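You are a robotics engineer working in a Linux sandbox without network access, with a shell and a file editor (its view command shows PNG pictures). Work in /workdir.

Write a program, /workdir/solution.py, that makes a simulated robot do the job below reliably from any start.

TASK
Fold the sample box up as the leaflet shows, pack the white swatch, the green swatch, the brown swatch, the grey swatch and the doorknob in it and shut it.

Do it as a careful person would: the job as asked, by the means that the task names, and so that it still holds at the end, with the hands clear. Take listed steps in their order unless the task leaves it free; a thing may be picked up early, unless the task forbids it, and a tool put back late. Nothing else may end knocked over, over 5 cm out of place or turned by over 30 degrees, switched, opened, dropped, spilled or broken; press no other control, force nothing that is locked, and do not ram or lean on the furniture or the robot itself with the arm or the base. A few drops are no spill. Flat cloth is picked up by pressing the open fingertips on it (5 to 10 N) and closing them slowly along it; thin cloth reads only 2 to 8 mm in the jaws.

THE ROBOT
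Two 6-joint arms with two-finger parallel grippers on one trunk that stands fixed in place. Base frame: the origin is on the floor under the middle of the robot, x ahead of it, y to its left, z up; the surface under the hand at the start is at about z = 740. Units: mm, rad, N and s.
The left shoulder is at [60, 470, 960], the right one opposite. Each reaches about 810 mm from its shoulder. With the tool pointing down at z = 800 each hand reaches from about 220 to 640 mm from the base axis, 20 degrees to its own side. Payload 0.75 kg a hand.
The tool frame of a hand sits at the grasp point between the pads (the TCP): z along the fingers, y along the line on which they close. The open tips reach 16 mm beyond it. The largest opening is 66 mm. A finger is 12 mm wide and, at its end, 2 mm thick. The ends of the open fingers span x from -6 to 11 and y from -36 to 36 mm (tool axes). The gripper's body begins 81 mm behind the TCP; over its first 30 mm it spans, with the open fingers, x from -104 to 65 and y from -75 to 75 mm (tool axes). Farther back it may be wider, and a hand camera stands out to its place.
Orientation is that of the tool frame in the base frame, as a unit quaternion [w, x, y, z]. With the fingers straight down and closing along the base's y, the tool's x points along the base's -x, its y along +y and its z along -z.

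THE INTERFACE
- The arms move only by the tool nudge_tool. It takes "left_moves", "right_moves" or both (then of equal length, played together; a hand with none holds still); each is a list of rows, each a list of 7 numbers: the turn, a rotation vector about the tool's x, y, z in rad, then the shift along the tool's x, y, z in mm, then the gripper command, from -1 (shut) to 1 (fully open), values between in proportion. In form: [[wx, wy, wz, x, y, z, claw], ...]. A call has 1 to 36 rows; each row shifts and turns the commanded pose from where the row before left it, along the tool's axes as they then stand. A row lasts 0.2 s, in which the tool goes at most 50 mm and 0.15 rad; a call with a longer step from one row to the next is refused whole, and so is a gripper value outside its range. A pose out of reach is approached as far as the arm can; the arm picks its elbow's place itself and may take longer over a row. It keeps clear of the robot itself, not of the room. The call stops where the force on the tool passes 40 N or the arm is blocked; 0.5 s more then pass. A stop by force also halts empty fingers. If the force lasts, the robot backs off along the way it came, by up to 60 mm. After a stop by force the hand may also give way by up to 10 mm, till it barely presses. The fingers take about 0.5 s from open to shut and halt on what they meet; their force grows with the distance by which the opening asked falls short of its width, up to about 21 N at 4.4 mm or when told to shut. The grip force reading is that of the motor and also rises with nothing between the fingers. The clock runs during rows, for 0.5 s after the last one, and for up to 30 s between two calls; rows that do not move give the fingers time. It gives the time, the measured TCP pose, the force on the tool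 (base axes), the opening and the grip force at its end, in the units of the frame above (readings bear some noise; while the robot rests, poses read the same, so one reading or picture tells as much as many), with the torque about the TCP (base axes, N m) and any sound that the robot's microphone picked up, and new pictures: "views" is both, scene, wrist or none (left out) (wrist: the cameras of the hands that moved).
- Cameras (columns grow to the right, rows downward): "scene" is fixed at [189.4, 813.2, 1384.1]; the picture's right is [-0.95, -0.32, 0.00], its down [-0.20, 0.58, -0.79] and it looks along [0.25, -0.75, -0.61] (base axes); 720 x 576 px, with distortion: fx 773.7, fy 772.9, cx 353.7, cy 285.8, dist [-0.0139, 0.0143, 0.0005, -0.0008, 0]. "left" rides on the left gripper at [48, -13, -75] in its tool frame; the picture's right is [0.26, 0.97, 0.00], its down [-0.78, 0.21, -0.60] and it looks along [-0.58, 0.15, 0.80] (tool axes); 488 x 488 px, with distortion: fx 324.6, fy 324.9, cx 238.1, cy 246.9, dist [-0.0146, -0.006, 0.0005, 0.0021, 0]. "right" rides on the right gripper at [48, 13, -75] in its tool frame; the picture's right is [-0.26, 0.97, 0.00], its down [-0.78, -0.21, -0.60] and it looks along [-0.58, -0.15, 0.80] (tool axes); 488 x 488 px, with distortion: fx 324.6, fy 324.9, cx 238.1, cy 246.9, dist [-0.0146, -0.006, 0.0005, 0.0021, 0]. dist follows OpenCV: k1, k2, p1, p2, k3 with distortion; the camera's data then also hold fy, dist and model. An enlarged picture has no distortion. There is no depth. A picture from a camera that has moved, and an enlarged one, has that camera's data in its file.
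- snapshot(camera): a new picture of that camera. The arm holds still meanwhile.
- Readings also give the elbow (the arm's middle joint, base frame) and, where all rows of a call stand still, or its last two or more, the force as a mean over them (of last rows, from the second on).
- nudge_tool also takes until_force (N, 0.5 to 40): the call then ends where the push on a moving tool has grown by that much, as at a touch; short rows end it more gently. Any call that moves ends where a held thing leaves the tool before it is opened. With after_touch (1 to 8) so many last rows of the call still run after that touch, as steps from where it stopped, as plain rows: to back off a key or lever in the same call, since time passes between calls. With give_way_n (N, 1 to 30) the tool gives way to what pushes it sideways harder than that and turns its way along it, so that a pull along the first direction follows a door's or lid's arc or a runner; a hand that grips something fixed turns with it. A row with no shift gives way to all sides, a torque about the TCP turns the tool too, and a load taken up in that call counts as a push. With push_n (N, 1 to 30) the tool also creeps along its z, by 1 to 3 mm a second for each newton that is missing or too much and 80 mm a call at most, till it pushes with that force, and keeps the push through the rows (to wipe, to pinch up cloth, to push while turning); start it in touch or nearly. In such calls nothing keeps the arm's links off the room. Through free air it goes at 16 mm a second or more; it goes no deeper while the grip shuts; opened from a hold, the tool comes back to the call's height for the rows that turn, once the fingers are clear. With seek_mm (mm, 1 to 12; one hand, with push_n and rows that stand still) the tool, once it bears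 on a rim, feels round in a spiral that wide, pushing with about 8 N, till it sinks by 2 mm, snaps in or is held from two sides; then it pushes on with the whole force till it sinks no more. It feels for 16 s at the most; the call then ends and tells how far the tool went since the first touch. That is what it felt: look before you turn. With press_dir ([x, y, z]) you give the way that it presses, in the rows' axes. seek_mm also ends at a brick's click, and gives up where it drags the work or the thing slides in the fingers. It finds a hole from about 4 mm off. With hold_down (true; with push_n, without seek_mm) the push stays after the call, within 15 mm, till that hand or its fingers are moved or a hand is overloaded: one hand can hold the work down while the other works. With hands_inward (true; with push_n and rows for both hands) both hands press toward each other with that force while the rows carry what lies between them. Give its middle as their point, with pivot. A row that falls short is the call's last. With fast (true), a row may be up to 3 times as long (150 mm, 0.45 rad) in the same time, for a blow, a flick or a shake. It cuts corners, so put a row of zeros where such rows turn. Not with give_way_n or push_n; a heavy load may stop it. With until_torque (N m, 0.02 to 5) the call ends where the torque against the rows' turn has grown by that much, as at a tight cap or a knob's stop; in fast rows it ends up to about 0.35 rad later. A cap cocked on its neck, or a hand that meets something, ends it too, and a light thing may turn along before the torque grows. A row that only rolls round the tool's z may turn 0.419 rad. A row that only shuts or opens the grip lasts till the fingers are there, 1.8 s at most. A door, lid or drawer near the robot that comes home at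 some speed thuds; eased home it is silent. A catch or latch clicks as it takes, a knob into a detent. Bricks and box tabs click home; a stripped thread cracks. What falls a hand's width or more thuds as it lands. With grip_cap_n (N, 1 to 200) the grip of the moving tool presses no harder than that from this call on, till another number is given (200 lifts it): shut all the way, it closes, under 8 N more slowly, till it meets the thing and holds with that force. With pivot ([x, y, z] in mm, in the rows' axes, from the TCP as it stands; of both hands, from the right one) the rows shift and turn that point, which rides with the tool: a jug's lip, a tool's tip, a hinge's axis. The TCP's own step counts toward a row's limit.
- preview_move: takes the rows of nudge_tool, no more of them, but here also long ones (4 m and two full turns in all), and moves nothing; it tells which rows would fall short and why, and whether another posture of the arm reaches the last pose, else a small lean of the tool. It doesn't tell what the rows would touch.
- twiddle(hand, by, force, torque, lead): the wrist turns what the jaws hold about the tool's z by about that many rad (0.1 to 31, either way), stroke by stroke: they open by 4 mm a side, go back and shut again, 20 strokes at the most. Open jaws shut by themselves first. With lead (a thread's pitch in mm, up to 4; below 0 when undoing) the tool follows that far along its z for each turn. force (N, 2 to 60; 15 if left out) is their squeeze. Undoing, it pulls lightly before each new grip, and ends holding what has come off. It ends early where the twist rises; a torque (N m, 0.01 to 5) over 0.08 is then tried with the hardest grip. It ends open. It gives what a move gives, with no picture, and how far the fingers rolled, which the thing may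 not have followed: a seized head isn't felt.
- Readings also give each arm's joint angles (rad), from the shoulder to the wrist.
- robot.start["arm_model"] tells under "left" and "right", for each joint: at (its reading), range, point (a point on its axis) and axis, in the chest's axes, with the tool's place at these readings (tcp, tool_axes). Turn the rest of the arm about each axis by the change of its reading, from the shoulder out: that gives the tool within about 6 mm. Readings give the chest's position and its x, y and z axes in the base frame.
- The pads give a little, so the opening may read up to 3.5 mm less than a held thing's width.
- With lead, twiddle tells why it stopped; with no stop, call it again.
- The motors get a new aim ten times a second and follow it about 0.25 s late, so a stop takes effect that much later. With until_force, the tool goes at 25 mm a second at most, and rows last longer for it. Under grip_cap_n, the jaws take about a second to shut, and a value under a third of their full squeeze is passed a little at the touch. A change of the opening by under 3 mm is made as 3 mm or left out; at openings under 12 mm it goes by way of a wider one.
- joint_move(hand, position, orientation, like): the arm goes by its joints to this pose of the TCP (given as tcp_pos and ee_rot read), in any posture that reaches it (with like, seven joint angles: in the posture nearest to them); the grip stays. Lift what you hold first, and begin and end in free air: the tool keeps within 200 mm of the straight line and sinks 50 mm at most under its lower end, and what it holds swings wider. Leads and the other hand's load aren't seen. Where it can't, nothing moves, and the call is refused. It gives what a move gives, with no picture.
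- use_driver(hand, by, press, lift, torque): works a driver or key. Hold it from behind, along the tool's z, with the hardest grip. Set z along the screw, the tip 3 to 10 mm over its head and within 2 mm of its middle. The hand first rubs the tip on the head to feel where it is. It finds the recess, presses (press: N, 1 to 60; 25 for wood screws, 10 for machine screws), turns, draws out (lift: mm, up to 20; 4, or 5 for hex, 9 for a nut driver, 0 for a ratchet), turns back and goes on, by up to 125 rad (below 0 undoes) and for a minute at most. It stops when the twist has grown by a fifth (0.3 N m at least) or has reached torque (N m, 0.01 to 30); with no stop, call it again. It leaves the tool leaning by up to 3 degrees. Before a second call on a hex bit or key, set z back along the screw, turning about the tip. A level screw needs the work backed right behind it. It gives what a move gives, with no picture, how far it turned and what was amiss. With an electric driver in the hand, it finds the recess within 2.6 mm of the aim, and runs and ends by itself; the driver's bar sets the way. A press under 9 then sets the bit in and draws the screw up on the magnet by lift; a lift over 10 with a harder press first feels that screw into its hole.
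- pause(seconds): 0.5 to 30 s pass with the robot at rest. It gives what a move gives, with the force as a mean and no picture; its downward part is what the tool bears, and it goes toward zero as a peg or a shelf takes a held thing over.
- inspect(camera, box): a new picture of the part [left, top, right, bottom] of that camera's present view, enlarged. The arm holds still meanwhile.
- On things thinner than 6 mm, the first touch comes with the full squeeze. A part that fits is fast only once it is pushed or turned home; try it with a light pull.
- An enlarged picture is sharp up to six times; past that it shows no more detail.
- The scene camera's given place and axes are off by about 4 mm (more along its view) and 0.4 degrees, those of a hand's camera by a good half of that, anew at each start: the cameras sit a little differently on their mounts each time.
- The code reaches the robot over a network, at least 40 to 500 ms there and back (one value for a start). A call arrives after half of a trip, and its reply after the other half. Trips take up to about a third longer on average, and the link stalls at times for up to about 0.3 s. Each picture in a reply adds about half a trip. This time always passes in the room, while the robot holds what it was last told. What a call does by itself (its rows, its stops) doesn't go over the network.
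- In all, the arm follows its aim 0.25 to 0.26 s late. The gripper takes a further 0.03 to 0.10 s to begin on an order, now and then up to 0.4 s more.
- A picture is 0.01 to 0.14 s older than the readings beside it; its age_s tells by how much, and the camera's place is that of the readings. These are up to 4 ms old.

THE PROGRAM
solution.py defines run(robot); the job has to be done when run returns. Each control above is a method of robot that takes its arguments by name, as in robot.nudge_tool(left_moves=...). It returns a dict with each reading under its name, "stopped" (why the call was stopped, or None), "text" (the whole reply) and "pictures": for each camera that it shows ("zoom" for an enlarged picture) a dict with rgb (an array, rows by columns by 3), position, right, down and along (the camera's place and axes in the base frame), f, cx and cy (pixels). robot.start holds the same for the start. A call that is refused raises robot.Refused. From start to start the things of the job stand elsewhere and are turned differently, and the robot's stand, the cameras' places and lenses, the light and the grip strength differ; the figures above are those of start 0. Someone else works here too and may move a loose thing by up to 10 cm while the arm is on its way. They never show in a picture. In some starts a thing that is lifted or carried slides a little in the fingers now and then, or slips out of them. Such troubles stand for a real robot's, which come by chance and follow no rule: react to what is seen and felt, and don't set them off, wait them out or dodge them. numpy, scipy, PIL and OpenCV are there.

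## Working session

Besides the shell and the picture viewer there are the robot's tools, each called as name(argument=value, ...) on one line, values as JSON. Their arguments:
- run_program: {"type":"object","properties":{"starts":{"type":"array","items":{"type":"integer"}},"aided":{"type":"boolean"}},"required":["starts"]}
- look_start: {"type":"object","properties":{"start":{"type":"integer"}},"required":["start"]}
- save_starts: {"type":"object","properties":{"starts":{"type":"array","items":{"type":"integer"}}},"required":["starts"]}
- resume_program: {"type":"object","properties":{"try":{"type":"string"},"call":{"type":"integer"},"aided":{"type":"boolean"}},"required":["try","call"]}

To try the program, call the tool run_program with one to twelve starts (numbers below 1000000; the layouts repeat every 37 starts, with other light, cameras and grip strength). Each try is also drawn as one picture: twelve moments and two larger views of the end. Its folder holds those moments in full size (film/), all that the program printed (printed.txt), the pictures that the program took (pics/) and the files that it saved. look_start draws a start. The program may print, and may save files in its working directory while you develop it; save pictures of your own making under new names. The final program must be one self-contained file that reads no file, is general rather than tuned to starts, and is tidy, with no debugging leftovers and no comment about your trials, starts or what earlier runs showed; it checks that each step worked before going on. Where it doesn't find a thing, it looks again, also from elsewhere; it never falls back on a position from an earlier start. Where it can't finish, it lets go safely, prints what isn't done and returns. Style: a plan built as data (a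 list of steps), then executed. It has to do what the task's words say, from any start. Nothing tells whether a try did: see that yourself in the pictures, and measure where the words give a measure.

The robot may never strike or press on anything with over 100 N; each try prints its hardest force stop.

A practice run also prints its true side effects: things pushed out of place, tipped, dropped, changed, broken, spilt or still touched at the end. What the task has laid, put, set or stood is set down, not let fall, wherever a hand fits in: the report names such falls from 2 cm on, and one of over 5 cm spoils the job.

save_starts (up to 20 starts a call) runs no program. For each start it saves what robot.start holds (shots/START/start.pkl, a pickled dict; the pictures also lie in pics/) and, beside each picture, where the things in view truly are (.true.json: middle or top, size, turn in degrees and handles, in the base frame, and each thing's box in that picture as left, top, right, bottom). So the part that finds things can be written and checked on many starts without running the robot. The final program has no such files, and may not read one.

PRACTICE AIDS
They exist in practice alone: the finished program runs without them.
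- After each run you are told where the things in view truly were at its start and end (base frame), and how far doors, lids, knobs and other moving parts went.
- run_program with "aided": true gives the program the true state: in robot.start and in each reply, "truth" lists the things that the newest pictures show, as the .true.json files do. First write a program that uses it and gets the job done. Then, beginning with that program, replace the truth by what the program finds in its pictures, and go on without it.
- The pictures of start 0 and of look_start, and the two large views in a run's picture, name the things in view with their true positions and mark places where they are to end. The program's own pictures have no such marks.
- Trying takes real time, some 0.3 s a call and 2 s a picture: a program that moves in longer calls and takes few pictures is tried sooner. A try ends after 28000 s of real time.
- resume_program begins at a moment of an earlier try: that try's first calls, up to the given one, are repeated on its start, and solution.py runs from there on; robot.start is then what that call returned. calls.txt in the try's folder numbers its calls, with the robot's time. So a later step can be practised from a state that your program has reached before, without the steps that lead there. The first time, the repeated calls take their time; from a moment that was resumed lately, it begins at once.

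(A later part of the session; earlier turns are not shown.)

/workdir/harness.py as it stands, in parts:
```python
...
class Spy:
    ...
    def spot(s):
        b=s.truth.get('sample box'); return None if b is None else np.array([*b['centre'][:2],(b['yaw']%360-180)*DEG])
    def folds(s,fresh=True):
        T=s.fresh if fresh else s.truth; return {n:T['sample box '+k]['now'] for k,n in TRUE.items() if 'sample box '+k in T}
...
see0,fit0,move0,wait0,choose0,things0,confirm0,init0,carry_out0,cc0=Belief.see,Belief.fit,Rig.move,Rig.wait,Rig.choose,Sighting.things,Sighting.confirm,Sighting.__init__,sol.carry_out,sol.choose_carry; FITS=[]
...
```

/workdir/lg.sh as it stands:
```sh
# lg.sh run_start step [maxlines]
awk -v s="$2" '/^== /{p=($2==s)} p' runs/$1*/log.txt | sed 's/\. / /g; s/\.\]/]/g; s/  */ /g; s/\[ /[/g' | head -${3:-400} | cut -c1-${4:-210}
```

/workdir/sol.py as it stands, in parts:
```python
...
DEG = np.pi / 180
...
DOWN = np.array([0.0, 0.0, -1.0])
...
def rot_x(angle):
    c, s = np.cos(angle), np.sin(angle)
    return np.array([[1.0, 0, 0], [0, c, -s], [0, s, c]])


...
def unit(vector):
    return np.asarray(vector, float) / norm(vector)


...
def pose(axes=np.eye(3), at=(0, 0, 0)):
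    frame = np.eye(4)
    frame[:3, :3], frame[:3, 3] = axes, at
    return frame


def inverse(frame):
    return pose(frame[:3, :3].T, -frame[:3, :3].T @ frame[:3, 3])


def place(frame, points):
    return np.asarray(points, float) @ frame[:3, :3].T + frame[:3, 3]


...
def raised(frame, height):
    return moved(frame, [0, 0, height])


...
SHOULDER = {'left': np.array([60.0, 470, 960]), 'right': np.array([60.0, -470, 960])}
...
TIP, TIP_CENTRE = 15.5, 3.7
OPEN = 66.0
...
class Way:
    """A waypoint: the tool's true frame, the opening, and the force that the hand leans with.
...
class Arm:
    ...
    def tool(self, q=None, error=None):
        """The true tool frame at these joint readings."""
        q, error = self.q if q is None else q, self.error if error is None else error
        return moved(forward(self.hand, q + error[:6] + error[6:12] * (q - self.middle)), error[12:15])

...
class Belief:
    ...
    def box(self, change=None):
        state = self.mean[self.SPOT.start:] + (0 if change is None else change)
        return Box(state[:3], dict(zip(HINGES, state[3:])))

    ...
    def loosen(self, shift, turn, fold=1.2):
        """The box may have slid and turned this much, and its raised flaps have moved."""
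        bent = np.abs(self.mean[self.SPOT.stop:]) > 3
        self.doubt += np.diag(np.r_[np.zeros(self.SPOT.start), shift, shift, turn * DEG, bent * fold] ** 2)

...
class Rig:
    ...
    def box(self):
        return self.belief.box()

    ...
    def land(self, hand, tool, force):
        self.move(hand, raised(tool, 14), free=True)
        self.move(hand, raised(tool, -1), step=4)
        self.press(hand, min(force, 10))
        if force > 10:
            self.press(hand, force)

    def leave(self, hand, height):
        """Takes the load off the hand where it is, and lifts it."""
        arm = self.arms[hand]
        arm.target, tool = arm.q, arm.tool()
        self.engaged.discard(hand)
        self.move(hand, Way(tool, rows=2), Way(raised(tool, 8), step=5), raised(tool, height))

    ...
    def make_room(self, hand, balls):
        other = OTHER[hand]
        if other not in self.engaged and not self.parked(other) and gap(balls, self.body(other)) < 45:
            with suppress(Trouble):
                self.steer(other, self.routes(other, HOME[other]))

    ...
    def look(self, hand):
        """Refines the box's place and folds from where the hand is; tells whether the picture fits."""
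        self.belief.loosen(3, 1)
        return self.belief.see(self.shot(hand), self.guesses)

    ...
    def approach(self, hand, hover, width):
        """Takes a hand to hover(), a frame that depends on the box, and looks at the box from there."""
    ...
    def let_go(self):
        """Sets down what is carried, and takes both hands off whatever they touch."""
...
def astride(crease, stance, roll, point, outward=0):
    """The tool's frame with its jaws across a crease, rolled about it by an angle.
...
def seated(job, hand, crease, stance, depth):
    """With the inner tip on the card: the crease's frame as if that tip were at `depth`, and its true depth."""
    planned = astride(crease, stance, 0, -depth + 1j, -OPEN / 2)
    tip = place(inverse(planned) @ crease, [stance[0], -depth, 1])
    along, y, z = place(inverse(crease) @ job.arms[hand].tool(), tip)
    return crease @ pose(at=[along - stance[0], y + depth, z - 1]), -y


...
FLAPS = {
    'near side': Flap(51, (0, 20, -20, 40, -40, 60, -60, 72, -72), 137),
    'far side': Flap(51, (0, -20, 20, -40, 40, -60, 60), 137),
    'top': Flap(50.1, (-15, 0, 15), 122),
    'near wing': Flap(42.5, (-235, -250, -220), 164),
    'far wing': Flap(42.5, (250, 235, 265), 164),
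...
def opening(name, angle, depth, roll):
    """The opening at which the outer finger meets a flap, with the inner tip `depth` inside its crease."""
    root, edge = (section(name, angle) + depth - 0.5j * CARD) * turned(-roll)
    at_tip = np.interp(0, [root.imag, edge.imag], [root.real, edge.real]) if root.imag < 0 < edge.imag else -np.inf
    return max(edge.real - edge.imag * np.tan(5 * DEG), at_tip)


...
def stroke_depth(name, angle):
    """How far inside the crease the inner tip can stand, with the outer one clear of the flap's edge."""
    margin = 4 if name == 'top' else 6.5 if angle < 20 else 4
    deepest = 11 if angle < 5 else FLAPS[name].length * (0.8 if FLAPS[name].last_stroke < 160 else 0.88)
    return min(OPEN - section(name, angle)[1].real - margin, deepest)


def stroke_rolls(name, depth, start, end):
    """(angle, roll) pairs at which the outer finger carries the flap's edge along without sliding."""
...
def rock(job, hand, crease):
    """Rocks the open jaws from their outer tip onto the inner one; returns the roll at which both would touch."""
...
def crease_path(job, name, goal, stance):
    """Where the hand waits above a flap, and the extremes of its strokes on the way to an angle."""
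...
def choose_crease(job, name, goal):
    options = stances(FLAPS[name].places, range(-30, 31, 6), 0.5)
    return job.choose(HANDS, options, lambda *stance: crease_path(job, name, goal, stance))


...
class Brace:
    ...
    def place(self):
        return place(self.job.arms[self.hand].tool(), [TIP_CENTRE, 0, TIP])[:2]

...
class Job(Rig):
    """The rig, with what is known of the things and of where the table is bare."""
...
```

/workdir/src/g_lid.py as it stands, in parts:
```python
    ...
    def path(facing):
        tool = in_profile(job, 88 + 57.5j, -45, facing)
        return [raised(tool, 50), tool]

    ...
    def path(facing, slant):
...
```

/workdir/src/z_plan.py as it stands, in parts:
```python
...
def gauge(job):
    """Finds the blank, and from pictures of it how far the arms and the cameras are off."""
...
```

```bash
cd /workdir; cp sol.py sol_ctx14a.py; bash lg.sh 076_start124 23 200 200 | grep -vE "things#[0-9]+ . *$" | head -24; python3 strokes.py 076 | grep -E "0>0|[0-9]>[0-4]\]|!!|076" | cut -c1-250
```

```text
== 23 pack the grey swatch t1663 c776 box(402,-6,1,t0) nS=89 fS=89 nFE=90 fFE=90 nBE=91 fBE=90 F=90 T=81 I=98 B=35 nW=96 fW=93 LF=69
 carry grey swatch right (0, -10, 0, 0) [455 -50 91]
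 steer:1108<travel:1114 r c777 tip[35 -436 127] e[-1 0 -1] w66.0 f[-7 0 1] box(402,-6,1,t0) nS=89 fS=89 nFE=90 fFE=90 nBE=91 F=90 T=81 I=98 LF=69 grey (466,-443,749 y0.0 t0)
 confirm#141 r grey s0.15 d[-3.2 -3.5] y-1
 carry:2114<pack:2212 r c779 tip[47 -437 60] e[-0 1 1] w66.0 f[-2 0 3] box(402,-6,1,t0) nS=89 fS=89 nBE=91 F=90 T=81 I=98 fW=93 LF=69 grey (466,-443,749 y0.0 t0)
 confirm#142 r grey s0.16 d[-2.5 -3.8] y-1
 carry:2118<pack:2212 r c781 tip[59 -437 5] e[2 1 1] w66.0 f[-8 -0 3] box(402,-6,1,t0) nS=89 fS=89 nBE=91 fBE=90 F=90 T=81 I=98 LF=69 grey (466,-443,749 y0.0 t0)
 carry:2119<pack:2212 r c782 tip[59 -437 5] e[2 0 1] w49.0 f[0 1 4] grey (466,-443,749 y0.0 t0)
 carry:2126<pack:2212 r c783 tip[58 -437 39] e[1 1 -0] w49.0 f[-1 2 -6] box(402,-6,1,t0) nS=89 fS=89 nBE=91 F=90 T=81 I=98 fW=93 LF=69 grey (465,-443,783 y0.0 t0)
 steer:1108<make_room:1127 l c784 tip[-112 386 222] e[1 -0 -2] w66.0 f[6 -4 2] box(402,-6,1,t0) nBE=91 fBE=90 F=90 T=81 B=35 nW=96 fW=93 LF=69 grey (467,-444,785 y0.0 t0)
 steer:1108<travel:1114 r c785 tip[56 -45 76] e[4 -6 -1] w49.0 f[2 -1 3] box(291,239,6,t0) fS=89 fBE=90 F=90 T=81 I=98 B=29 L=-2 nW=96 fW=93 LF=71 grey (459,-53,821 y91.0 t0)
 carry:2130<pack:2212 r c786 tip[55 -41 17] e[3 -1 -2] w49.0 f[2 0 4] box(290,266,5,t0) fS=89 fBE=90 F=90 T=81 I=98 B=15 L=-4 nW=96 fW=93 LF=69 grey (457,-48,762 y91.0 t0)
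 carry:2131<pack:2212 r c787 tip[51 -42 5] e[-1 -2 -2] w49.0 f[-1 -3 3] box(289,268,5,t0) fS=89 fBE=90 F=90 T=81 I=98 B=12 L=-4 nW=96 fW=93 LF=69 grey (454,-49,750 y91.0 t1)
 carry:2136<pack:2212 r c788 tip[52 -40 5] e[0 -0 -1] w57.9 f[-10 -12 3] box(288,270,4,t0) nS=90 fS=89 fBE=89 F=90 T=81 I=98 B=12 L=-4 fW=93 LF=69 grey (454,-48,749 y91.0 t0)
 carry:2137<pack:2212 r c789 tip[50 -37 79] e[-2 3 1] w58.0 f[-0 -1 -4] box(288,270,4,t0) nS=90 fS=89 fBE=89 F=90 T=81 I=98 B=13 L=-4 fW=93 LF=69 grey (454,-48,749 y91.0 t0)
 steer:1108<travel:1114 r c790 tip[50 -55 134] e[-2 0 2] w66.0 f[12 12 -2] box(288,270,4,t0) nS=90 fS=89 fBE=89 F=90 T=81 I=98 L=-4 nW=96 fW=93 LF=69 grey (454,-48,749 y91.0 t0)
 confirm#143 r grey (box) s0.16 d[-0.7 -7.2] y-1
 see#144 r NO n0 w73 [114.4 -279.3 -3.5] T 77/81~11 I 90/98~12
 choice view:1167<check:1202 r (20, 0, 280) c1
 steer:1108<travel:1114 r c793 tip[-20 -43 209] e[-0 2 4] w66.0 f[6 8 -0] box(288,270,4,t0) nS=90 fS=89 fFE=90 F=90 T=81 I=98 L=-4 nW=96 fW=93 LF=69 grey (454,-48,749 y91.0 t0)
 see#145 r NO n0 w95 GUESS [114.4 -279.3 -3.5] T 77/81~11 I 90/98~13
 choice view:1167<check:1202 r (10, 60, 280) c1
 steer:1108<travel:1114 r c795 tip[-8 -38 204] e[-2 0 -4] w66.0 f[-13 -12 -3] box(288,270,4,t0) nS=90 fS=89 fBE=89 F=90 T=81 I=98 L=-4 nW=96 fW=93 LF=69 grey (454,-48,749 y91.0 t0)
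 see#146 r NO n0 w79 GUESS [114.4 -279.3 -3.5] T 77/81~11 I 90/98~13
076_start115 
   nS/fS r(-72,-24,-1): [w56>46 e2,-0 0>0] [w56>46 e2,-0 0>0] [w55>45 e3,-1 0>0] [w55>46 e2,0 0>0] [w57>44 e6,0 0>0] [w55>43 e3,0 0>0] !!the near side does not !!neither side wall can  !!neither side wall can  !!neither side wall can  !!neither side 
076_start121 
   fW r(250,0,1): [w54>38 e-11,-1 0>0] [w53>37 e-9,-0 0>0] [w52>50 e-1,0 24>8] [w60>52 e-2,-0 59>31] [w61>21 e-3,1 126>69] [w54>12 e4,1 161>95]
   nW r(-250,0,1): [w53>41 e6,0 0>0] [w52>50 e1,0 23>8] [w58>51 e2,0 56>29] [w59>22 e1,0 122>67] [w54>10 e-2,0 164>97]
   LF r(15,0,-1): [w51>36 e0,6 3>3] [w52>50 e0,-0 25>9] [w58>51 e1,1 58>30] [w60>20 e1,2 126>68]
076_start124 
   fS l(-40,0,-1): [w60>44 e-9,1 0>0] [w57>56 e-1,1 24>8] [w60>51 e3,1 54>28] [w61>15 e-1,-1 123>68] [w60>28 e4,1 131>76]
   fW r(250,0,1): [w54>38 e-10,-1 0>0] [w53>37 e-10,-0 0>0] [w57>55 e-3,-1 23>8] [w63>55 e-3,-0 59>31] [w59>20 e-6,-0 124>68] [w55>11 e4,-1 159>93]
   nW r(-250,0,1): [w52>37 e6,0 0>0] [w52>36 e6,0 0>0] [w50>38 e5,0 0>0] [w52>40 e4,0 0>0] [w50>35 e6,0 0>0] [w50>37 e5,0 3>3] !!the near wing does not
076_start125 
   nS/fS r(60,12,1): [w55>41 e-6,-1 0>0] [w57>55 e-1,-1 24>8] [w58>50 e3,-1 56>28] [w57>14 e2,1 122>66] [w60>27 e5,0 132>77]
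   LF r(15,0,-1): [w53>39 e0,6 0>0] [w52>36 e0,7 0>0] [w52>38 e0,6 4>4] [w58>51 e1,-1 53>27] [w59>43 e1,2 84>46] [w56>22 e1,1 128>70]
076_start126 
   nS l(72,0,-1): [w59>46 e6,0 0>0] [w58>57 e1,-0 24>8] [w58>53 e1,-0 57>30] [w60>16 e2,0 124>68] [w57>26 e-1,-0 134>79]
   nW r(-250,0,1): [w53>39 e6,1 4>4] [w49>48 e1,1 26>10] [w55>49 e0,1 57>30] [w56>18 e2,2 124>69] [w52>10 e-4,1 162>96]
   LF r(15,0,-1): [w52>38 e0,6 2>2] [w52>50 e0,-0 25>9] [w58>51 e0,0 58>31] [w59>20 e1,2 126>70]
076_start127 
   nW r(-250,0,1): [w52>38 e6,1 0>0] [w51>36 e6,1 2>2] [w51>50 e-0,0 25>9] [w59>52 e1,1 57>30] [w59>20 e3,1 127>69] [w51>9 e-0,2 165>98]
   LF r(15,0,-1): [w54>40 e-0,6 0>0] [w52>37 e-0,6 0>0] [w52>36 e0,7 0>0] [w52>50 e0,-0 23>8] [w57>51 e0,1 57>30] [w59>19 e-0,-1 126>69]
076_start128 
   fW r(250,0,1): [w54>37 e-10,-1 2>2] [w54>52 e-2,-1 24>9] [w60>53 e-3,-1 58>30] [w61>43 e-4,-0 90>50] [w59>28 e-4,-0 128>71] [w53>11 e1,-1 162>96]
   nW r(-250,0,1): [w50>38 e5,1 4>4] [w52>51 e0,1 25>9] [w57>51 e0,1 57>30] [w59>19 e-1,0 124>68] [w52>9 e0,1 166>98]
   LF r(15,0,1): [w53>37 e0,7 0>0] [w53>36 e0,7 0>0] [w53>40 e0,5 0>0] [w54>52 e0,-0 23>8] [w59>52 e0,0 58>30] [w58>18 e0,2 128>71]
076_start129 
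   nW r(-250,0,1): [w52>38 e5,0 0>0] [w52>39 e6,-0 0>0] [w50>38 e5,-0 3>3] [w49>48 e0,-0 26>10] [w56>50 e1,-0 58>30] [w59>20 e1,0 125>70] !!the right hand met som
076_start130 
   nS/fS l(-60,-6,-1): [w56>43 e-8,3 0>0] [w60>56 e-5,3 23>8] [w58>50 e0,1 55>28] [w58>40 e12,1 76>41] [w55>19 e-2,-0 124>67] [w57>28 e3,1 130>75]
   nW r(-250,0,1): [w52>38 e6,-0 0>0] [w51>49 e1,-1 24>8] [w59>52 e0,-1 57>30] [w59>20 e1,-0 124>69] [w51>9 e-1,-1 165>97]
076_start131 
   fS l(-20,0,-1): [w62>46 e-10,2 3>3] [w58>56 e-2,1 27>10] [w58>52 e-2,1 59>30] [w61>18 e-1,-0 122>66] [w59>27 e5,1 129>74]
   nW r(-250,0,1): [w52>39 e5,0 0>0] [w53>39 e6,0 0>0] [w52>38 e6,-0 0>0] [w50>37 e6,0 2>2] [w51>50 e0,-0 26>9] [w58>51 e1,1 58>30]
   LF r(15,0,-1): [w52>36 e-0,7 0>0] [w54>40 e-0,6 0>0] [w53>40 e-0,6 0>0] [w52>37 e-0,6 4>4] [w52>50 e-0,-1 25>9] [w59>52 e-0,1 59>30]
076_start132 
   fW r(250,0,1): [w54>39 e-8,-0 3>3] [w54>53 e-2,-1 25>9] [w59>51 e-1,-0 59>30] [w60>21 e-3,0 126>69] [w55>11 e6,-1 158>92] [w39>12 e2,-1 161>96]
   LF r(15,0,-1): [w53>39 e-0,7 0>0] [w54>37 e-0,7 5>5] [w53>52 e-0,-0 26>9] [w59>52 e-0,0 59>30] [w60>21 e0,2 128>70]
076_start133 
   fW r(250,0,1): [w53>39 e-11,-1 4>4] [w55>53 e-6,-2 25>9] [w63>55 e-3,-2 60>31] [w59>21 e-5,-0 124>67] [w56>11 e3,-2 160>93]
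   nW r(-250,0,1): [w53>40 e6,0 0>0] [w50>37 e4,-0 2>2] [w48>46 e0,0 26>9] [w58>51 e1,-0 58>30] [w59>20 e1,0 126>69] [w50>9 e-2,0 165>97]
   LF r(15,0,-1): [w54>40 e-1,6 0>0] [w51>37 e-0,6 0>0] [w53>51 e-0,0 24>8] [w59>52 e-1,-0 58>30] [w57>20 e0,0 124>68]
```

```bash
cd /workdir; cat t23.py; for d in runs/075*; do echo $d; grep -E "^X|^EXP|grip" $d/log.txt | head -14 | cut -c1-200; done; bash lg.sh 076_start124 17 200 170 | grep -E "rock|set_astride|stroke:|land:|press:" | head -12
```

```text
import harness as H
from harness import *
def trial(job,hand,name,stance,grip,droll,press,inward,squeeze,slow,end=13.5):
    spy=H.SPY[0]; start=0; crease=job.box.crease(name); depth=stroke_depth(name,0); r0=first_roll(0)+droll
    def at(roll,width): return astride(crease,stance,roll,-depth+1j,-width/2)
    move0(job,hand,raised(at(r0,OPEN),14)); job.land(hand,at(r0,OPEN),22)
    crease,true_depth=seated(job,hand,crease,stance,depth)
    away=max(unit((crease[:3,3]-SHOULDER[hand])*[1,1,0])@crease[:3,1],0); ways=[]
    for angle,roll in stroke_rolls(name,true_depth,0,end):
        width=opening(name,angle,true_depth,roll)
        ways.append(Way(at(roll+droll,width),width-squeeze,DOWN*(press+5*away)-crease[:3,1]*(inward+5*away),rows=slow))
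    move0(job,hand,replace(ways[0],force=DOWN*20,rows=2),step=3,hold=3,grip=grip); w0=job.width(hand)
    move0(job,hand,*ways[1:],step=7,hold=2,grip=grip); a=spy.folds(False)[name]; w1=job.width(hand)
    OUT.append('g%d r%+.1f p%d i%d s%d sl%d d%.1f: w0%+.1f w1%+.1f a%.0f'%(grip,droll,press,inward,squeeze,slow,true_depth,w0-ways[0].width-squeeze,w1-ways[-1].width-squeeze,a)); open('out.txt','w').write('\n'.join(OUT)+'\n')
    move0(job,hand,Way(at(roll,OPEN),OPEN,DOWN*10),Way(at(3,OPEN),OPEN,DOWN*10),step=8); job.leave(hand,20)
    job.belief.loosen(2,1); job.look(hand)
OUT=[]
def run(robot):
    spy=H.SPY[0]=Spy(robot); job=Job(spy); gauge(job)
    c={}
    for n in SIDES:
        with suppress(Trouble): c[n]=choose_crease(job,n,74).cost
    name=min(c,key=c.get); goal=58 if name=='near side' else 74
    _,hand,stance,balls=choose_crease(job,name,goal); OUT.append('%s %s %s'%(name,hand,stance))
    job.approach(hand,lambda:crease_path(job,name,goal,stance)[0],OPEN)
    P=[(7,0,24,3,8,1),(7,-1.5,24,3,8,1),(7,1.5,24,3,8,1),(10,0,24,3,8,1),(10,-1.5,24,3,8,1),(10,1.5,24,3,8,1),(7,0,24,3,8,4),(10,0,24,6,14,4),(5,0,24,3,8,1),(7,0,24,6,14,1),(13,0,26,8,14,4),(7,-3,24,3,8,1),(10,-3,24,6,14,4),(7,0,24,3,8,1)]
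    for p in P:
        try: trial(job,hand,name,stance,*p)
        except Trouble as e:
            OUT.append('%s %s'%(p,e)); job.let_go(); job.approach(hand,lambda:crease_path(job,name,goal,stance)[0],OPEN)
runs/075_start101
runs/075_start106
runs/075_start114
runs/075_start115
runs/075_start121
 set_astride:1440<stroke:1453 r c516 tip[-124 -251 16] e[-0 -1 0] w65.7 f[2 0 4] 
 land:1017<set_astride:1441 r c517 tip[-124 -250 17] e[0 0 0] w65.7 f[1 -1 -6] 
 land:1018<set_astride:1441 r c518 tip[-124 -248 3] e[0 2 1] w65.7 f[0 -0 5] 
 press:1014<land:1019 r c519 tip[-124 -248 3] e[-0 0 -0] w65.3 f[4 3 10] 
 press:1014<land:1021 r c520 tip[-124 -248 3] e[-0 -0 -0] w64.7 f[3 2 17] 
 rock:1431<set_astride:1442 r c521 tip[-125 -249 3] e[-1 -0 0] w66.0 f[-3 -4 17] 
 stroke:1468<crease_flap:1518 r c522 tip[-119 -249 2] e[-0 -0 0] w52.3 f[1 1 16] box(433,46,0,t0) nS=89 nFE=90 nBE=91 F=90 T=81 I=98 
 stroke:1472<crease_flap:1518 r c523 tip[-110 -248 9] e[6 0 -2] w37.2 f[-6 -4 16] 
 stroke:1480<crease_flap:1518 r c525 tip[-119 -247 6] e[-1 2 1] w66.0 f[7 7 1] box(436,48,1,t0) nS=89 nFE=90 nBE=91 F=90 T=81 I=98 
 leave:1028<stroke:1481 r c526 tip[-120 -245 27] e[-1 2 2] w65.9 f[2 1 -6] 
 set_astride:1440<stroke:1453 r c528 tip[-124 -249 14] e[-0 1 1] w65.9 f[5 6 -5] 
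 land:1017<set_astride:1441 r c529 tip[-124 -249 18] e[-0 1 1] w65.9 f[1 -2 -5] 
```

```bash
cd /workdir; cat > t24.py <<'E'
import harness as H
from harness import *
def ends(job,hand,crease):
    w=job.width(hand); e=place(inverse(crease)@job.arms[hand].tool(),[(TIP_CENTRE,y,TIP) for y in (-w/2,w/2)]); return e[np.argsort(e[:,1])]
def trial(job,hand,name,stance,bias,grip,inward,squeeze,slow,end=13.5):
    spy=H.SPY[0]; c0=crease=job.box.crease(name); depth=stroke_depth(name,0)
    landing=raised(astride(crease,stance,-4.6,1j-depth,-OPEN/2),2.3)
    move0(job,hand,raised(landing,14)); job.land(hand,landing,22); zo=ends(job,hand,c0)[1,2]; za=ends(job,hand,c0)[0,2]
    rs=rock(job,hand,crease); zi=ends(job,hand,c0)[0,2]; zb=ends(job,hand,c0)[1,2]
    crease,true_depth=seated(job,hand,crease,stance,depth)
    tilt=rs*OPEN/(FLAPS[name].length+true_depth)*0+rs+2.6-(3/(FLAPS[name].length+true_depth)/DEG-2.6)+bias
    crease=crease@pose(rot_x(tilt*DEG),[0,-depth,1])@pose(at=[0,depth,-1])
    def at(roll,width): return astride(crease,stance,roll,-depth+1j,-width/2)
    away=max(unit((crease[:3,3]-SHOULDER[hand])*[1,1,0])@crease[:3,1],0); ways=[]
    for angle,roll in stroke_rolls(name,true_depth,0,end):
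        width=opening(name,angle,true_depth,roll)
        ways.append(Way(at(roll,width),width-squeeze,DOWN*(24+5*away)-crease[:3,1]*(inward+5*away),rows=slow))
    y0=ends(job,hand,c0)[0,1]; s0=spy.spot()
    move0(job,hand,replace(ways[0],force=DOWN*20,rows=2),step=3,hold=3,grip=grip); w0=job.width(hand); e=ends(job,hand,c0)
    move0(job,hand,*ways[1:],step=7,hold=2,grip=grip); a=spy.folds(False)[name]; w1=job.width(hand); e1=ends(job,hand,c0)
    OUT.append('b%+.1f g%d i%d s%d sl%d r*%.1f(%.1f %.1f) d%.0f: w0%+.1f zi%+.1f zo%+.1f yi%+.1f | w1%+.1f yi%+.1f box%+.0f a%.0f'%(bias,grip,inward,squeeze,slow,rs,za-zi,zb-zo,true_depth,w0-ways[0].width-squeeze,e[0,2]-zi,e[1,2]-zo,e[0,1]-y0,w1-ways[-1].width-squeeze,e1[0,1]-y0,(spy.spot()-s0)[:2]@c0[:2,1],a)); open('out.txt','w').write('\n'.join(OUT)+'\n')
    move0(job,hand,Way(at(roll,OPEN),OPEN,DOWN*10),Way(at(3,OPEN),OPEN,DOWN*10),step=8); job.leave(hand,20)
    job.belief.loosen(2,1); job.look(hand)
OUT=[]
def run(robot):
    spy=H.SPY[0]=Spy(robot); job=Job(spy); gauge(job)
    names=('near side',) if job.box.spot[0]>478 else ('near wing','tuck')
    for name in names:
        _,hand,stance,balls=choose_crease(job,name,20); OUT.append('%s %s %s'%(name,hand,stance))
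        if name=='near side': stance=(-72,-24,-1)
        job.make_room(hand,balls); job.approach(hand,lambda:crease_path(job,name,20,stance)[0],OPEN)
        for g in ((10,6,14,4),(7,3,8,1),(10,3,8,1)):
            for bias in (-.4,-1.6,-1,.2):
                try: trial(job,hand,name,stance,bias,*g)
                except Trouble as e:
                    OUT.append('%s %s'%(g,e)); job.let_go(); job.approach(hand,lambda:crease_path(job,name,20,stance)[0],OPEN)
E
cat > solution.py <<'E'
import sys; sys.path.insert(0,'/workdir')
from t24 import run
E
```

```text
(no output)
```

run_program(starts=[115,127,128,133], aided=true)

```text
start 115: the program ran to its end; ended at 235 s after 162 calls; force stops 0; side effects: none; picture: runs/077_start115/film.png
truly, at the start (base frame, mm): sample box middle [484.0, 71.0, 741.0], turned 157.0 degrees; white swatch middle [312.0, 304.0, 749.0], turned -2.0 degrees; sample box inside top [484.0, 70.0, 743.0], turned 157.0 degrees; green swatch middle [417.0, 392.0, 749.0], turned -6.0 degrees; brown swatch middle [536.0, 405.0, 749.0], turned -44.0 degrees; grey swatch middle [391.0, -368.0, 749.0], turned 113.0 degrees; doorknob middle [586.0, -402.0, 751.0], turned -33.0 degrees; sample box right lid wing middle [280.0, -94.0, 741.0], turned to 0.0 degrees (shut 90.0, open 0.0); sample box lid middle [393.0, -139.0, 741.0], turned to 0.0 degrees (shut 90.0, open 0.0); sample box right back ear middle [317.0, 16.0, 741.0], turned to 0.0 degrees (shut 90.0, open 0.0); sample box back wall middle [438.0, -37.0, 741.0], turned to -0.0 degrees (shut 90.0, open 0.0); sample box lid flap middle [351.0, -238.0, 741.0], turned to 0.0 degrees (shut 90.0, open 0.0); sample box right side middle [363.0, 124.0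, 741.0], turned to 0.0 degrees (shut 90.0, open 0.0); sample box left lid wing middle [504.0, -191.0, 741.0], turned to 0.0 degrees (shut 90.0, open 0.0); sample box left back ear middle [559.0, -88.0, 741.0], turned to 0.0 degrees (shut 90.0, open 0.0); sample box right front ear middle [410.0, 231.0, 741.0], turned to -0.0 degrees (shut 90.0, open 0.0)
truly, at the end (base frame, mm): sample box middle [514.0, 49.0, 742.0], turned 158.0 degrees; white swatch middle [312.0, 304.0, 749.0], turned -2.0 degrees; sample box inside top [514.0, 47.0, 743.0], turned 158.0 degrees; green swatch middle [417.0, 392.0, 749.0], turned -6.0 degrees; brown swatch middle [536.0, 405.0, 749.0], turned -44.0 degrees; grey swatch middle [391.0, -368.0, 749.0], turned 113.0 degrees; doorknob middle [586.0, -402.0, 751.0], turned -33.0 degrees; sample box right back ear middle [348.0, -11.0, 742.0], turned to 0.1 degrees (shut 90.0, open 0.0); sample box right side middle [391.0, 98.0, 742.0], turned to 0.0 degrees (shut 90.0, open 0.0); sample box back wall middle [471.0, -60.0, 742.0], turned to 0.0 degrees (shut 90.0, open 0.0); sample box right lid wing middle [315.0, -122.0, 742.0], turned to 0.0 degrees (shut 90.0, open 0.0); sample box right front ear middle [435.0, 207.0, 742.0], turned to 0.0 degrees (shut 90.0, open 0.0); sample box lid middle [430.0, -164.0, 741.0], turned to -0.0 degrees (shut 90.0, open 0.0); sample box front wall middle [557.0, 158.0, 742.0], turned to 0.1 degrees (shut 90.0, open 0.0); sample box wall top middle [568.0, 185.0, 742.0], turned to 0.0 degrees (shut 90.0, open 0.0); sample box left back ear middle [594.0, -108.0, 742.0], turned to 0.0 degrees (shut 90.0, open 0.0)
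truly, parts that move: sample box right lid wing turns from 90 (shut) to 0 (open) degrees: 0 at the start, 0 to 0 on the way, 0 at the end; sample box lid turns from 90 (shut) to 0 (open) degrees: 0 at the start, 0 to 0 on the way, -0 at the end; sample box right back ear turns from 90 (shut) to 0 (open) degrees: 0 at the start, 0 to 0.1 on the way, 0.1 at the end; sample box back wall turns from 90 (shut) to 0 (open) degrees: -0 at the start, -0 to -0 on the way, 0 at the end; sample box lid flap turns from 90 (shut) to 0 (open) degrees: 0 at the start, 0 to 0 on the way, 0 at the end; sample box right side turns from 90 (shut) to 0 (open) degrees: 0 at the start, 0 to 11.6 on the way, 0 at the end; sample box left lid wing turns from 90 (shut) to 0 (open) degrees: 0 at the start, 0 to 0 on the way, 0 at the end; sample box left back ear turns from 90 (shut) to 0 (open) degrees: 0 at the start, 0 to 0 on the way, 0 at the end

start 127: the program ran to its end; ended at 425 s after 292 calls; force stops 1, the hardest at 42 N; side effects: none; picture: runs/077_start127/film.png
truly, at the start (base frame, mm): sample box middle [425.0, -66.0, 741.0], turned 171.0 degrees; white swatch middle [402.0, 326.0, 749.0], turned 107.0 degrees; sample box inside top [425.0, -68.0, 743.0], turned 171.0 degrees; green swatch middle [539.0, 330.0, 749.0], turned 141.0 degrees; brown swatch middle [491.0, 231.0, 749.0], turned -160.0 degrees; grey swatch middle [347.0, -542.0, 749.0], turned -1.0 degrees; doorknob middle [459.0, -584.0, 751.0], turned -50.0 degrees; sample box right front ear middle [315.0, 71.0, 741.0], turned to -0.0 degrees (shut 90.0, open 0.0); sample box inner wall middle [454.0, 106.0, 741.0], turned to -0.0 degrees (shut 90.0, open 0.0); sample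 box wall top middle [450.0, 78.0, 741.0], turned to -0.0 degrees (shut 90.0, open 0.0); sample box front wall middle [445.0, 50.0, 741.0], turned to -0.0 degrees (shut 90.0, open 0.0); sample box right side middle [295.0, -44.0, 741.0], turned to 0.0 degrees (shut 90.0, open 0.0); sample box lid middle [388.0, -292.0, 741.0], turned to 0.0 degrees (shut 90.0, open 0.0); sample box back wall middle [406.0, -182.0, 741.0], turned to -0.0 degrees (shut 90.0, open 0.0); sample box right lid wing middle [267.0, -276.0, 741.0], turned to 0.0 degrees (shut 90.0, open 0.0); sample box lid flap middle [370.0, -398.0, 741.0], turned to 0.0 degrees (shut 90.0, open 0.0)
truly, at the end (base frame, mm): sample box middle [489.0, -8.0, 742.0], turned 173.0 degrees; white swatch middle [402.0, 326.0, 749.0], turned 107.0 degrees; sample box inside top [489.0, -10.0, 743.0], turned 173.0 degrees; green swatch middle [539.0, 330.0, 749.0], turned 141.0 degrees; brown swatch middle [492.0, 234.0, 749.0], turned -163.0 degrees; grey swatch middle [347.0, -542.0, 749.0], turned -1.0 degrees; doorknob middle [459.0, -584.0, 751.0], turned -50.0 degrees; sample box lid flap middle [448.0, -342.0, 742.0], turned to 0.1 degrees (shut 90.0, open 0.0); sample box lid middle [461.0, -235.0, 741.0], turned to 0.0 degrees (shut 90.0, open 0.0); sample box left lid wing middle [582.0, -254.0, 742.0], turned to 0.1 degrees (shut 90.0, open 0.0); sample box right lid wing middle [340.0, -224.0, 742.0], turned to 0.1 degrees (shut 90.0, open 0.0); sample box back wall middle [475.0, -124.0, 741.0], turned to -0.0 degrees (shut 90.0, open 0.0); sample box left back ear middle [606.0, -140.0, 742.0], turned to 0.1 degrees (shut 90.0, open 0.0); sample box right back ear middle [344.0, -108.0, 742.0],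 turned to 0.0 degrees (shut 90.0, open 0.0); sample box right front ear middle [372.0, 125.0, 742.0], turned to 0.0 degrees (shut 90.0, open 0.0); sample box left side middle [620.0, -24.0, 742.0], turned to 0.0 degrees (shut 90.0, open 0.0)
truly, parts that move: sample box right front ear turns from 90 (shut) to 0 (open) degrees: -0 at the start, -0 to -0 on the way, 0 at the end; sample box inner wall turns from 90 (shut) to 0 (open) degrees: -0 at the start, -0 to -0 on the way, -0 at the end; sample box wall top turns from 90 (shut) to 0 (open) degrees: -0 at the start, -0 to -0 on the way, -0 at the end; sample box front wall turns from 90 (shut) to 0 (open) degrees: -0 at the start, -0 to -0 on the way, -0 at the end; sample box right side turns from 90 (shut) to 0 (open) degrees: 0 at the start, 0 to 0 on the way, 0 at the end; sample box lid turns from 90 (shut) to 0 (open) degrees: 0 at the start, 0 to 0 on the way, 0 at the end; sample box back wall turns from 90 (shut) to 0 (open) degrees: -0 at the start, -0 to -0 on the way, -0 at the end; sample box right lid wing turns from 90 (shut) to 0 (open) degrees: 0 at the start, 0 to 12.5 on the way, 0.1 at the end

start 128: the program ran to its end; ended at 503 s after 288 calls; force stops 0; side effects: none; picture: runs/077_start128/film.png
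truly, at the start (base frame, mm): sample box middle [458.0, -19.0, 741.0], turned -179.0 degrees; white swatch middle [418.0, 391.0, 749.0], turned 132.0 degrees; sample box inside top [458.0, -20.0, 743.0], turned -179.0 degrees; green swatch middle [637.0, 257.0, 749.0], turned 26.0 degrees; brown swatch middle [619.0, 448.0, 749.0], turned 170.0 degrees; grey swatch middle [321.0, -448.0, 749.0], turned 26.0 degrees; doorknob middle [287.0, -359.0, 751.0], turned -81.0 degrees; sample box right back ear middle [328.0, -138.0, 741.0], turned to 0.0 degrees (shut 90.0, open 0.0); sample box right side middle [326.0, -21.0, 741.0], turned to 0.0 degrees (shut 90.0, open 0.0); sample box back wall middle [460.0, -136.0, 741.0], turned to -0.0 degrees (shut 90.0, open 0.0); sample box right lid wing middle [341.0, -254.0, 741.0], turned to 0.0 degrees (shut 90.0, open 0.0); sample box right front ear middle [324.0, 96.0, 741.0], turned to -0.0 degrees (shut 90.0, open 0.0); sample box lid middle [463.0, -248.0, 741.0], turned to 0.0 degrees (shut 90.0, open 0.0); sample box inner wall middle [455.0, 156.0, 741.0], turned to -0.0 degrees (shut 90.0, open 0.0); sample box wall top middle [455.0, 128.0, 741.0], turned to -0.0 degrees (shut 90.0, open 0.0); sample box front wall middle [456.0, 99.0, 741.0], turned to -0.0 degrees (shut 90.0, open 0.0)
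truly, at the end (base frame, mm): sample box middle [515.0, 34.0, 742.0], turned -178.0 degrees; white swatch middle [418.0, 391.0, 749.0], turned 132.0 degrees; sample box inside top [515.0, 33.0, 743.0], turned -178.0 degrees; green swatch middle [639.0, 259.0, 749.0], turned 25.0 degrees; brown swatch middle [619.0, 448.0, 749.0], turned 170.0 degrees; grey swatch middle [321.0, -448.0, 749.0], turned 26.0 degrees; doorknob middle [287.0, -359.0, 751.0], turned -81.0 degrees; sample box lid flap middle [529.0, -302.0, 742.0], turned to 0.1 degrees (shut 90.0, open 0.0); sample box lid middle [524.0, -195.0, 741.0], turned to 0.0 degrees (shut 90.0, open 0.0); sample box right lid wing middle [403.0, -203.0, 742.0], turned to 0.1 degrees (shut 90.0, open 0.0); sample box left lid wing middle [646.0, -193.0, 742.0], turned to 0.1 degrees (shut 90.0, open 0.0); sample box back wall middle [520.0, -83.0, 741.0], turned to 0.0 degrees (shut 90.0, open 0.0); sample box right back ear middle [388.0, -88.0, 742.0], turned to 0.0 degrees (shut 90.0, open 0.0); sample box left back ear middle [652.0, -77.0, 742.0], turned to 0.0 degrees (shut 90.0, open 0.0); leaflet middle [775.0, -66.0, 873.0], turned -91.0 degrees; sample box right front ear middle [379.0, 147.0, 742.0], turned to 0.0 degrees (shut 90.0, open 0.0)
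truly, parts that move: sample box right back ear turns from 90 (shut) to 0 (open) degrees: 0 at the start, 0 to 0 on the way, 0 at the end; sample box right side turns from 90 (shut) to 0 (open) degrees: 0 at the start, 0 to 0 on the way, 0 at the end; sample box back wall turns from 90 (shut) to 0 (open) degrees: -0 at the start, -0 to -0 on the way, 0 at the end; sample box right lid wing turns from 90 (shut) to 0 (open) degrees: 0 at the start, 0 to 12.3 on the way, 0.1 at the end; sample box right front ear turns from 90 (shut) to 0 (open) degrees: -0 at the start, -0 to -0 on the way, 0 at the end; sample box lid turns from 90 (shut) to 0 (open) degrees: 0 at the start, 0 to 0 on the way, 0 at the end; sample box inner wall turns from 90 (shut) to 0 (open) degrees: -0 at the start, -0 to -0 on the way, 0 at the end; sample box wall top turns from 90 (shut) to 0 (open) degrees: -0 at the start, -0 to -0 on the way, -0 at the end

start 133: the program ran to its end; ended at 424 s after 289 calls; force stops 0; side effects: none; picture: runs/077_start133/film.png
truly, at the start (base frame, mm): sample box middle [458.0, 121.0, 741.0], turned -179.0 degrees; white swatch middle [330.0, 514.0, 749.0], turned 175.0 degrees; sample box inside top [458.0, 119.0, 743.0], turned -179.0 degrees; green swatch middle [429.0, 378.0, 749.0], turned -99.0 degrees; brown swatch middle [516.0, 551.0, 749.0], turned 108.0 degrees; grey swatch middle [675.0, -279.0, 749.0], turned -179.0 degrees; doorknob middle [343.0, -290.0, 751.0], turned 160.0 degrees; sample box inner wall middle [455.0, 295.0, 741.0], turned to -0.0 degrees (shut 90.0, open 0.0); sample box right front ear middle [324.0, 235.0, 741.0], turned to -0.0 degrees (shut 90.0, open 0.0); sample box right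 back ear middle [329.0, 1.0, 741.0], turned to 0.0 degrees (shut 90.0, open 0.0); sample box wall top middle [455.0, 267.0, 741.0], turned to -0.0 degrees (shut 90.0, open 0.0); sample box front wall middle [456.0, 238.0, 741.0], turned to -0.0 degrees (shut 90.0, open 0.0); sample box right lid wing middle [342.0, -115.0, 741.0], turned to 0.0 degrees (shut 90.0, open 0.0); sample box right side middle [326.0, 118.0, 741.0], turned to 0.0 degrees (shut 90.0, open 0.0); sample box back wall middle [461.0, 3.0, 741.0], turned to -0.0 degrees (shut 90.0, open 0.0); sample box lid middle [464.0, -109.0, 741.0], turned to 0.0 degrees (shut 90.0, open 0.0)
truly, at the end (base frame, mm): sample box middle [487.0, 192.0, 742.0], turned -172.0 degrees; white swatch middle [330.0, 514.0, 749.0], turned 175.0 degrees; sample box inside top [487.0, 190.0, 743.0], turned -172.0 degrees; green swatch middle [417.0, 424.0, 749.0], turned -87.0 degrees; brown swatch middle [516.0, 551.0, 749.0], turned 108.0 degrees; grey swatch middle [675.0, -279.0, 749.0], turned -179.0 degrees; doorknob middle [343.0, -290.0, 751.0], turned 160.0 degrees; sample box lid flap middle [536.0, -141.0, 742.0], turned to 0.0 degrees (shut 90.0, open 0.0); sample box lid middle [521.0, -35.0, 741.0], turned to 0.0 degrees (shut 90.0, open 0.0); sample box right lid wing middle [400.0, -56.0, 742.0], turned to 0.1 degrees (shut 90.0, open 0.0); sample box left lid wing middle [642.0, -20.0, 742.0], turned to 0.1 degrees (shut 90.0, open 0.0); sample box back wall middle [504.0, 76.0, 742.0], turned to 0.0 degrees (shut 90.0, open 0.0); sample box right back ear middle [374.0, 57.0, 742.0], turned to 0.0 degrees (shut 90.0, open 0.0); sample box right front ear middle [339.0, 289.0, 742.0], turned to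 -0.0 degrees (shut 90.0, open 0.0); sample box left back ear middle [635.0, 96.0, 742.0], turned to 0.0 degrees (shut 90.0, open 0.0); sample box inner wall middle [462.0, 365.0, 742.0], turned to 0.0 degrees (shut 90.0, open 0.0)
truly, parts that move: sample box inner wall turns from 90 (shut) to 0 (open) degrees: -0 at the start, -0 to -0 on the way, 0 at the end; sample box right front ear turns from 90 (shut) to 0 (open) degrees: -0 at the start, -0 to -0 on the way, -0 at the end; sample box right back ear turns from 90 (shut) to 0 (open) degrees: 0 at the start, 0 to 0 on the way, 0 at the end; sample box wall top turns from 90 (shut) to 0 (open) degrees: -0 at the start, -0 to -0 on the way, -0 at the end; sample box front wall turns from 90 (shut) to 0 (open) degrees: -0 at the start, -0 to -0 on the way, -0 at the end; sample box right lid wing turns from 90 (shut) to 0 (open) degrees: 0 at the start, 0 to 12.4 on the way, 0.1 at the end; sample box right side turns from 90 (shut) to 0 (open) degrees: 0 at the start, 0 to 0 on the way, 0 at the end; sample box back wall turns from 90 (shut) to 0 (open) degrees: -0 at the start, -0 to -0 on the way, 0 at the end
```

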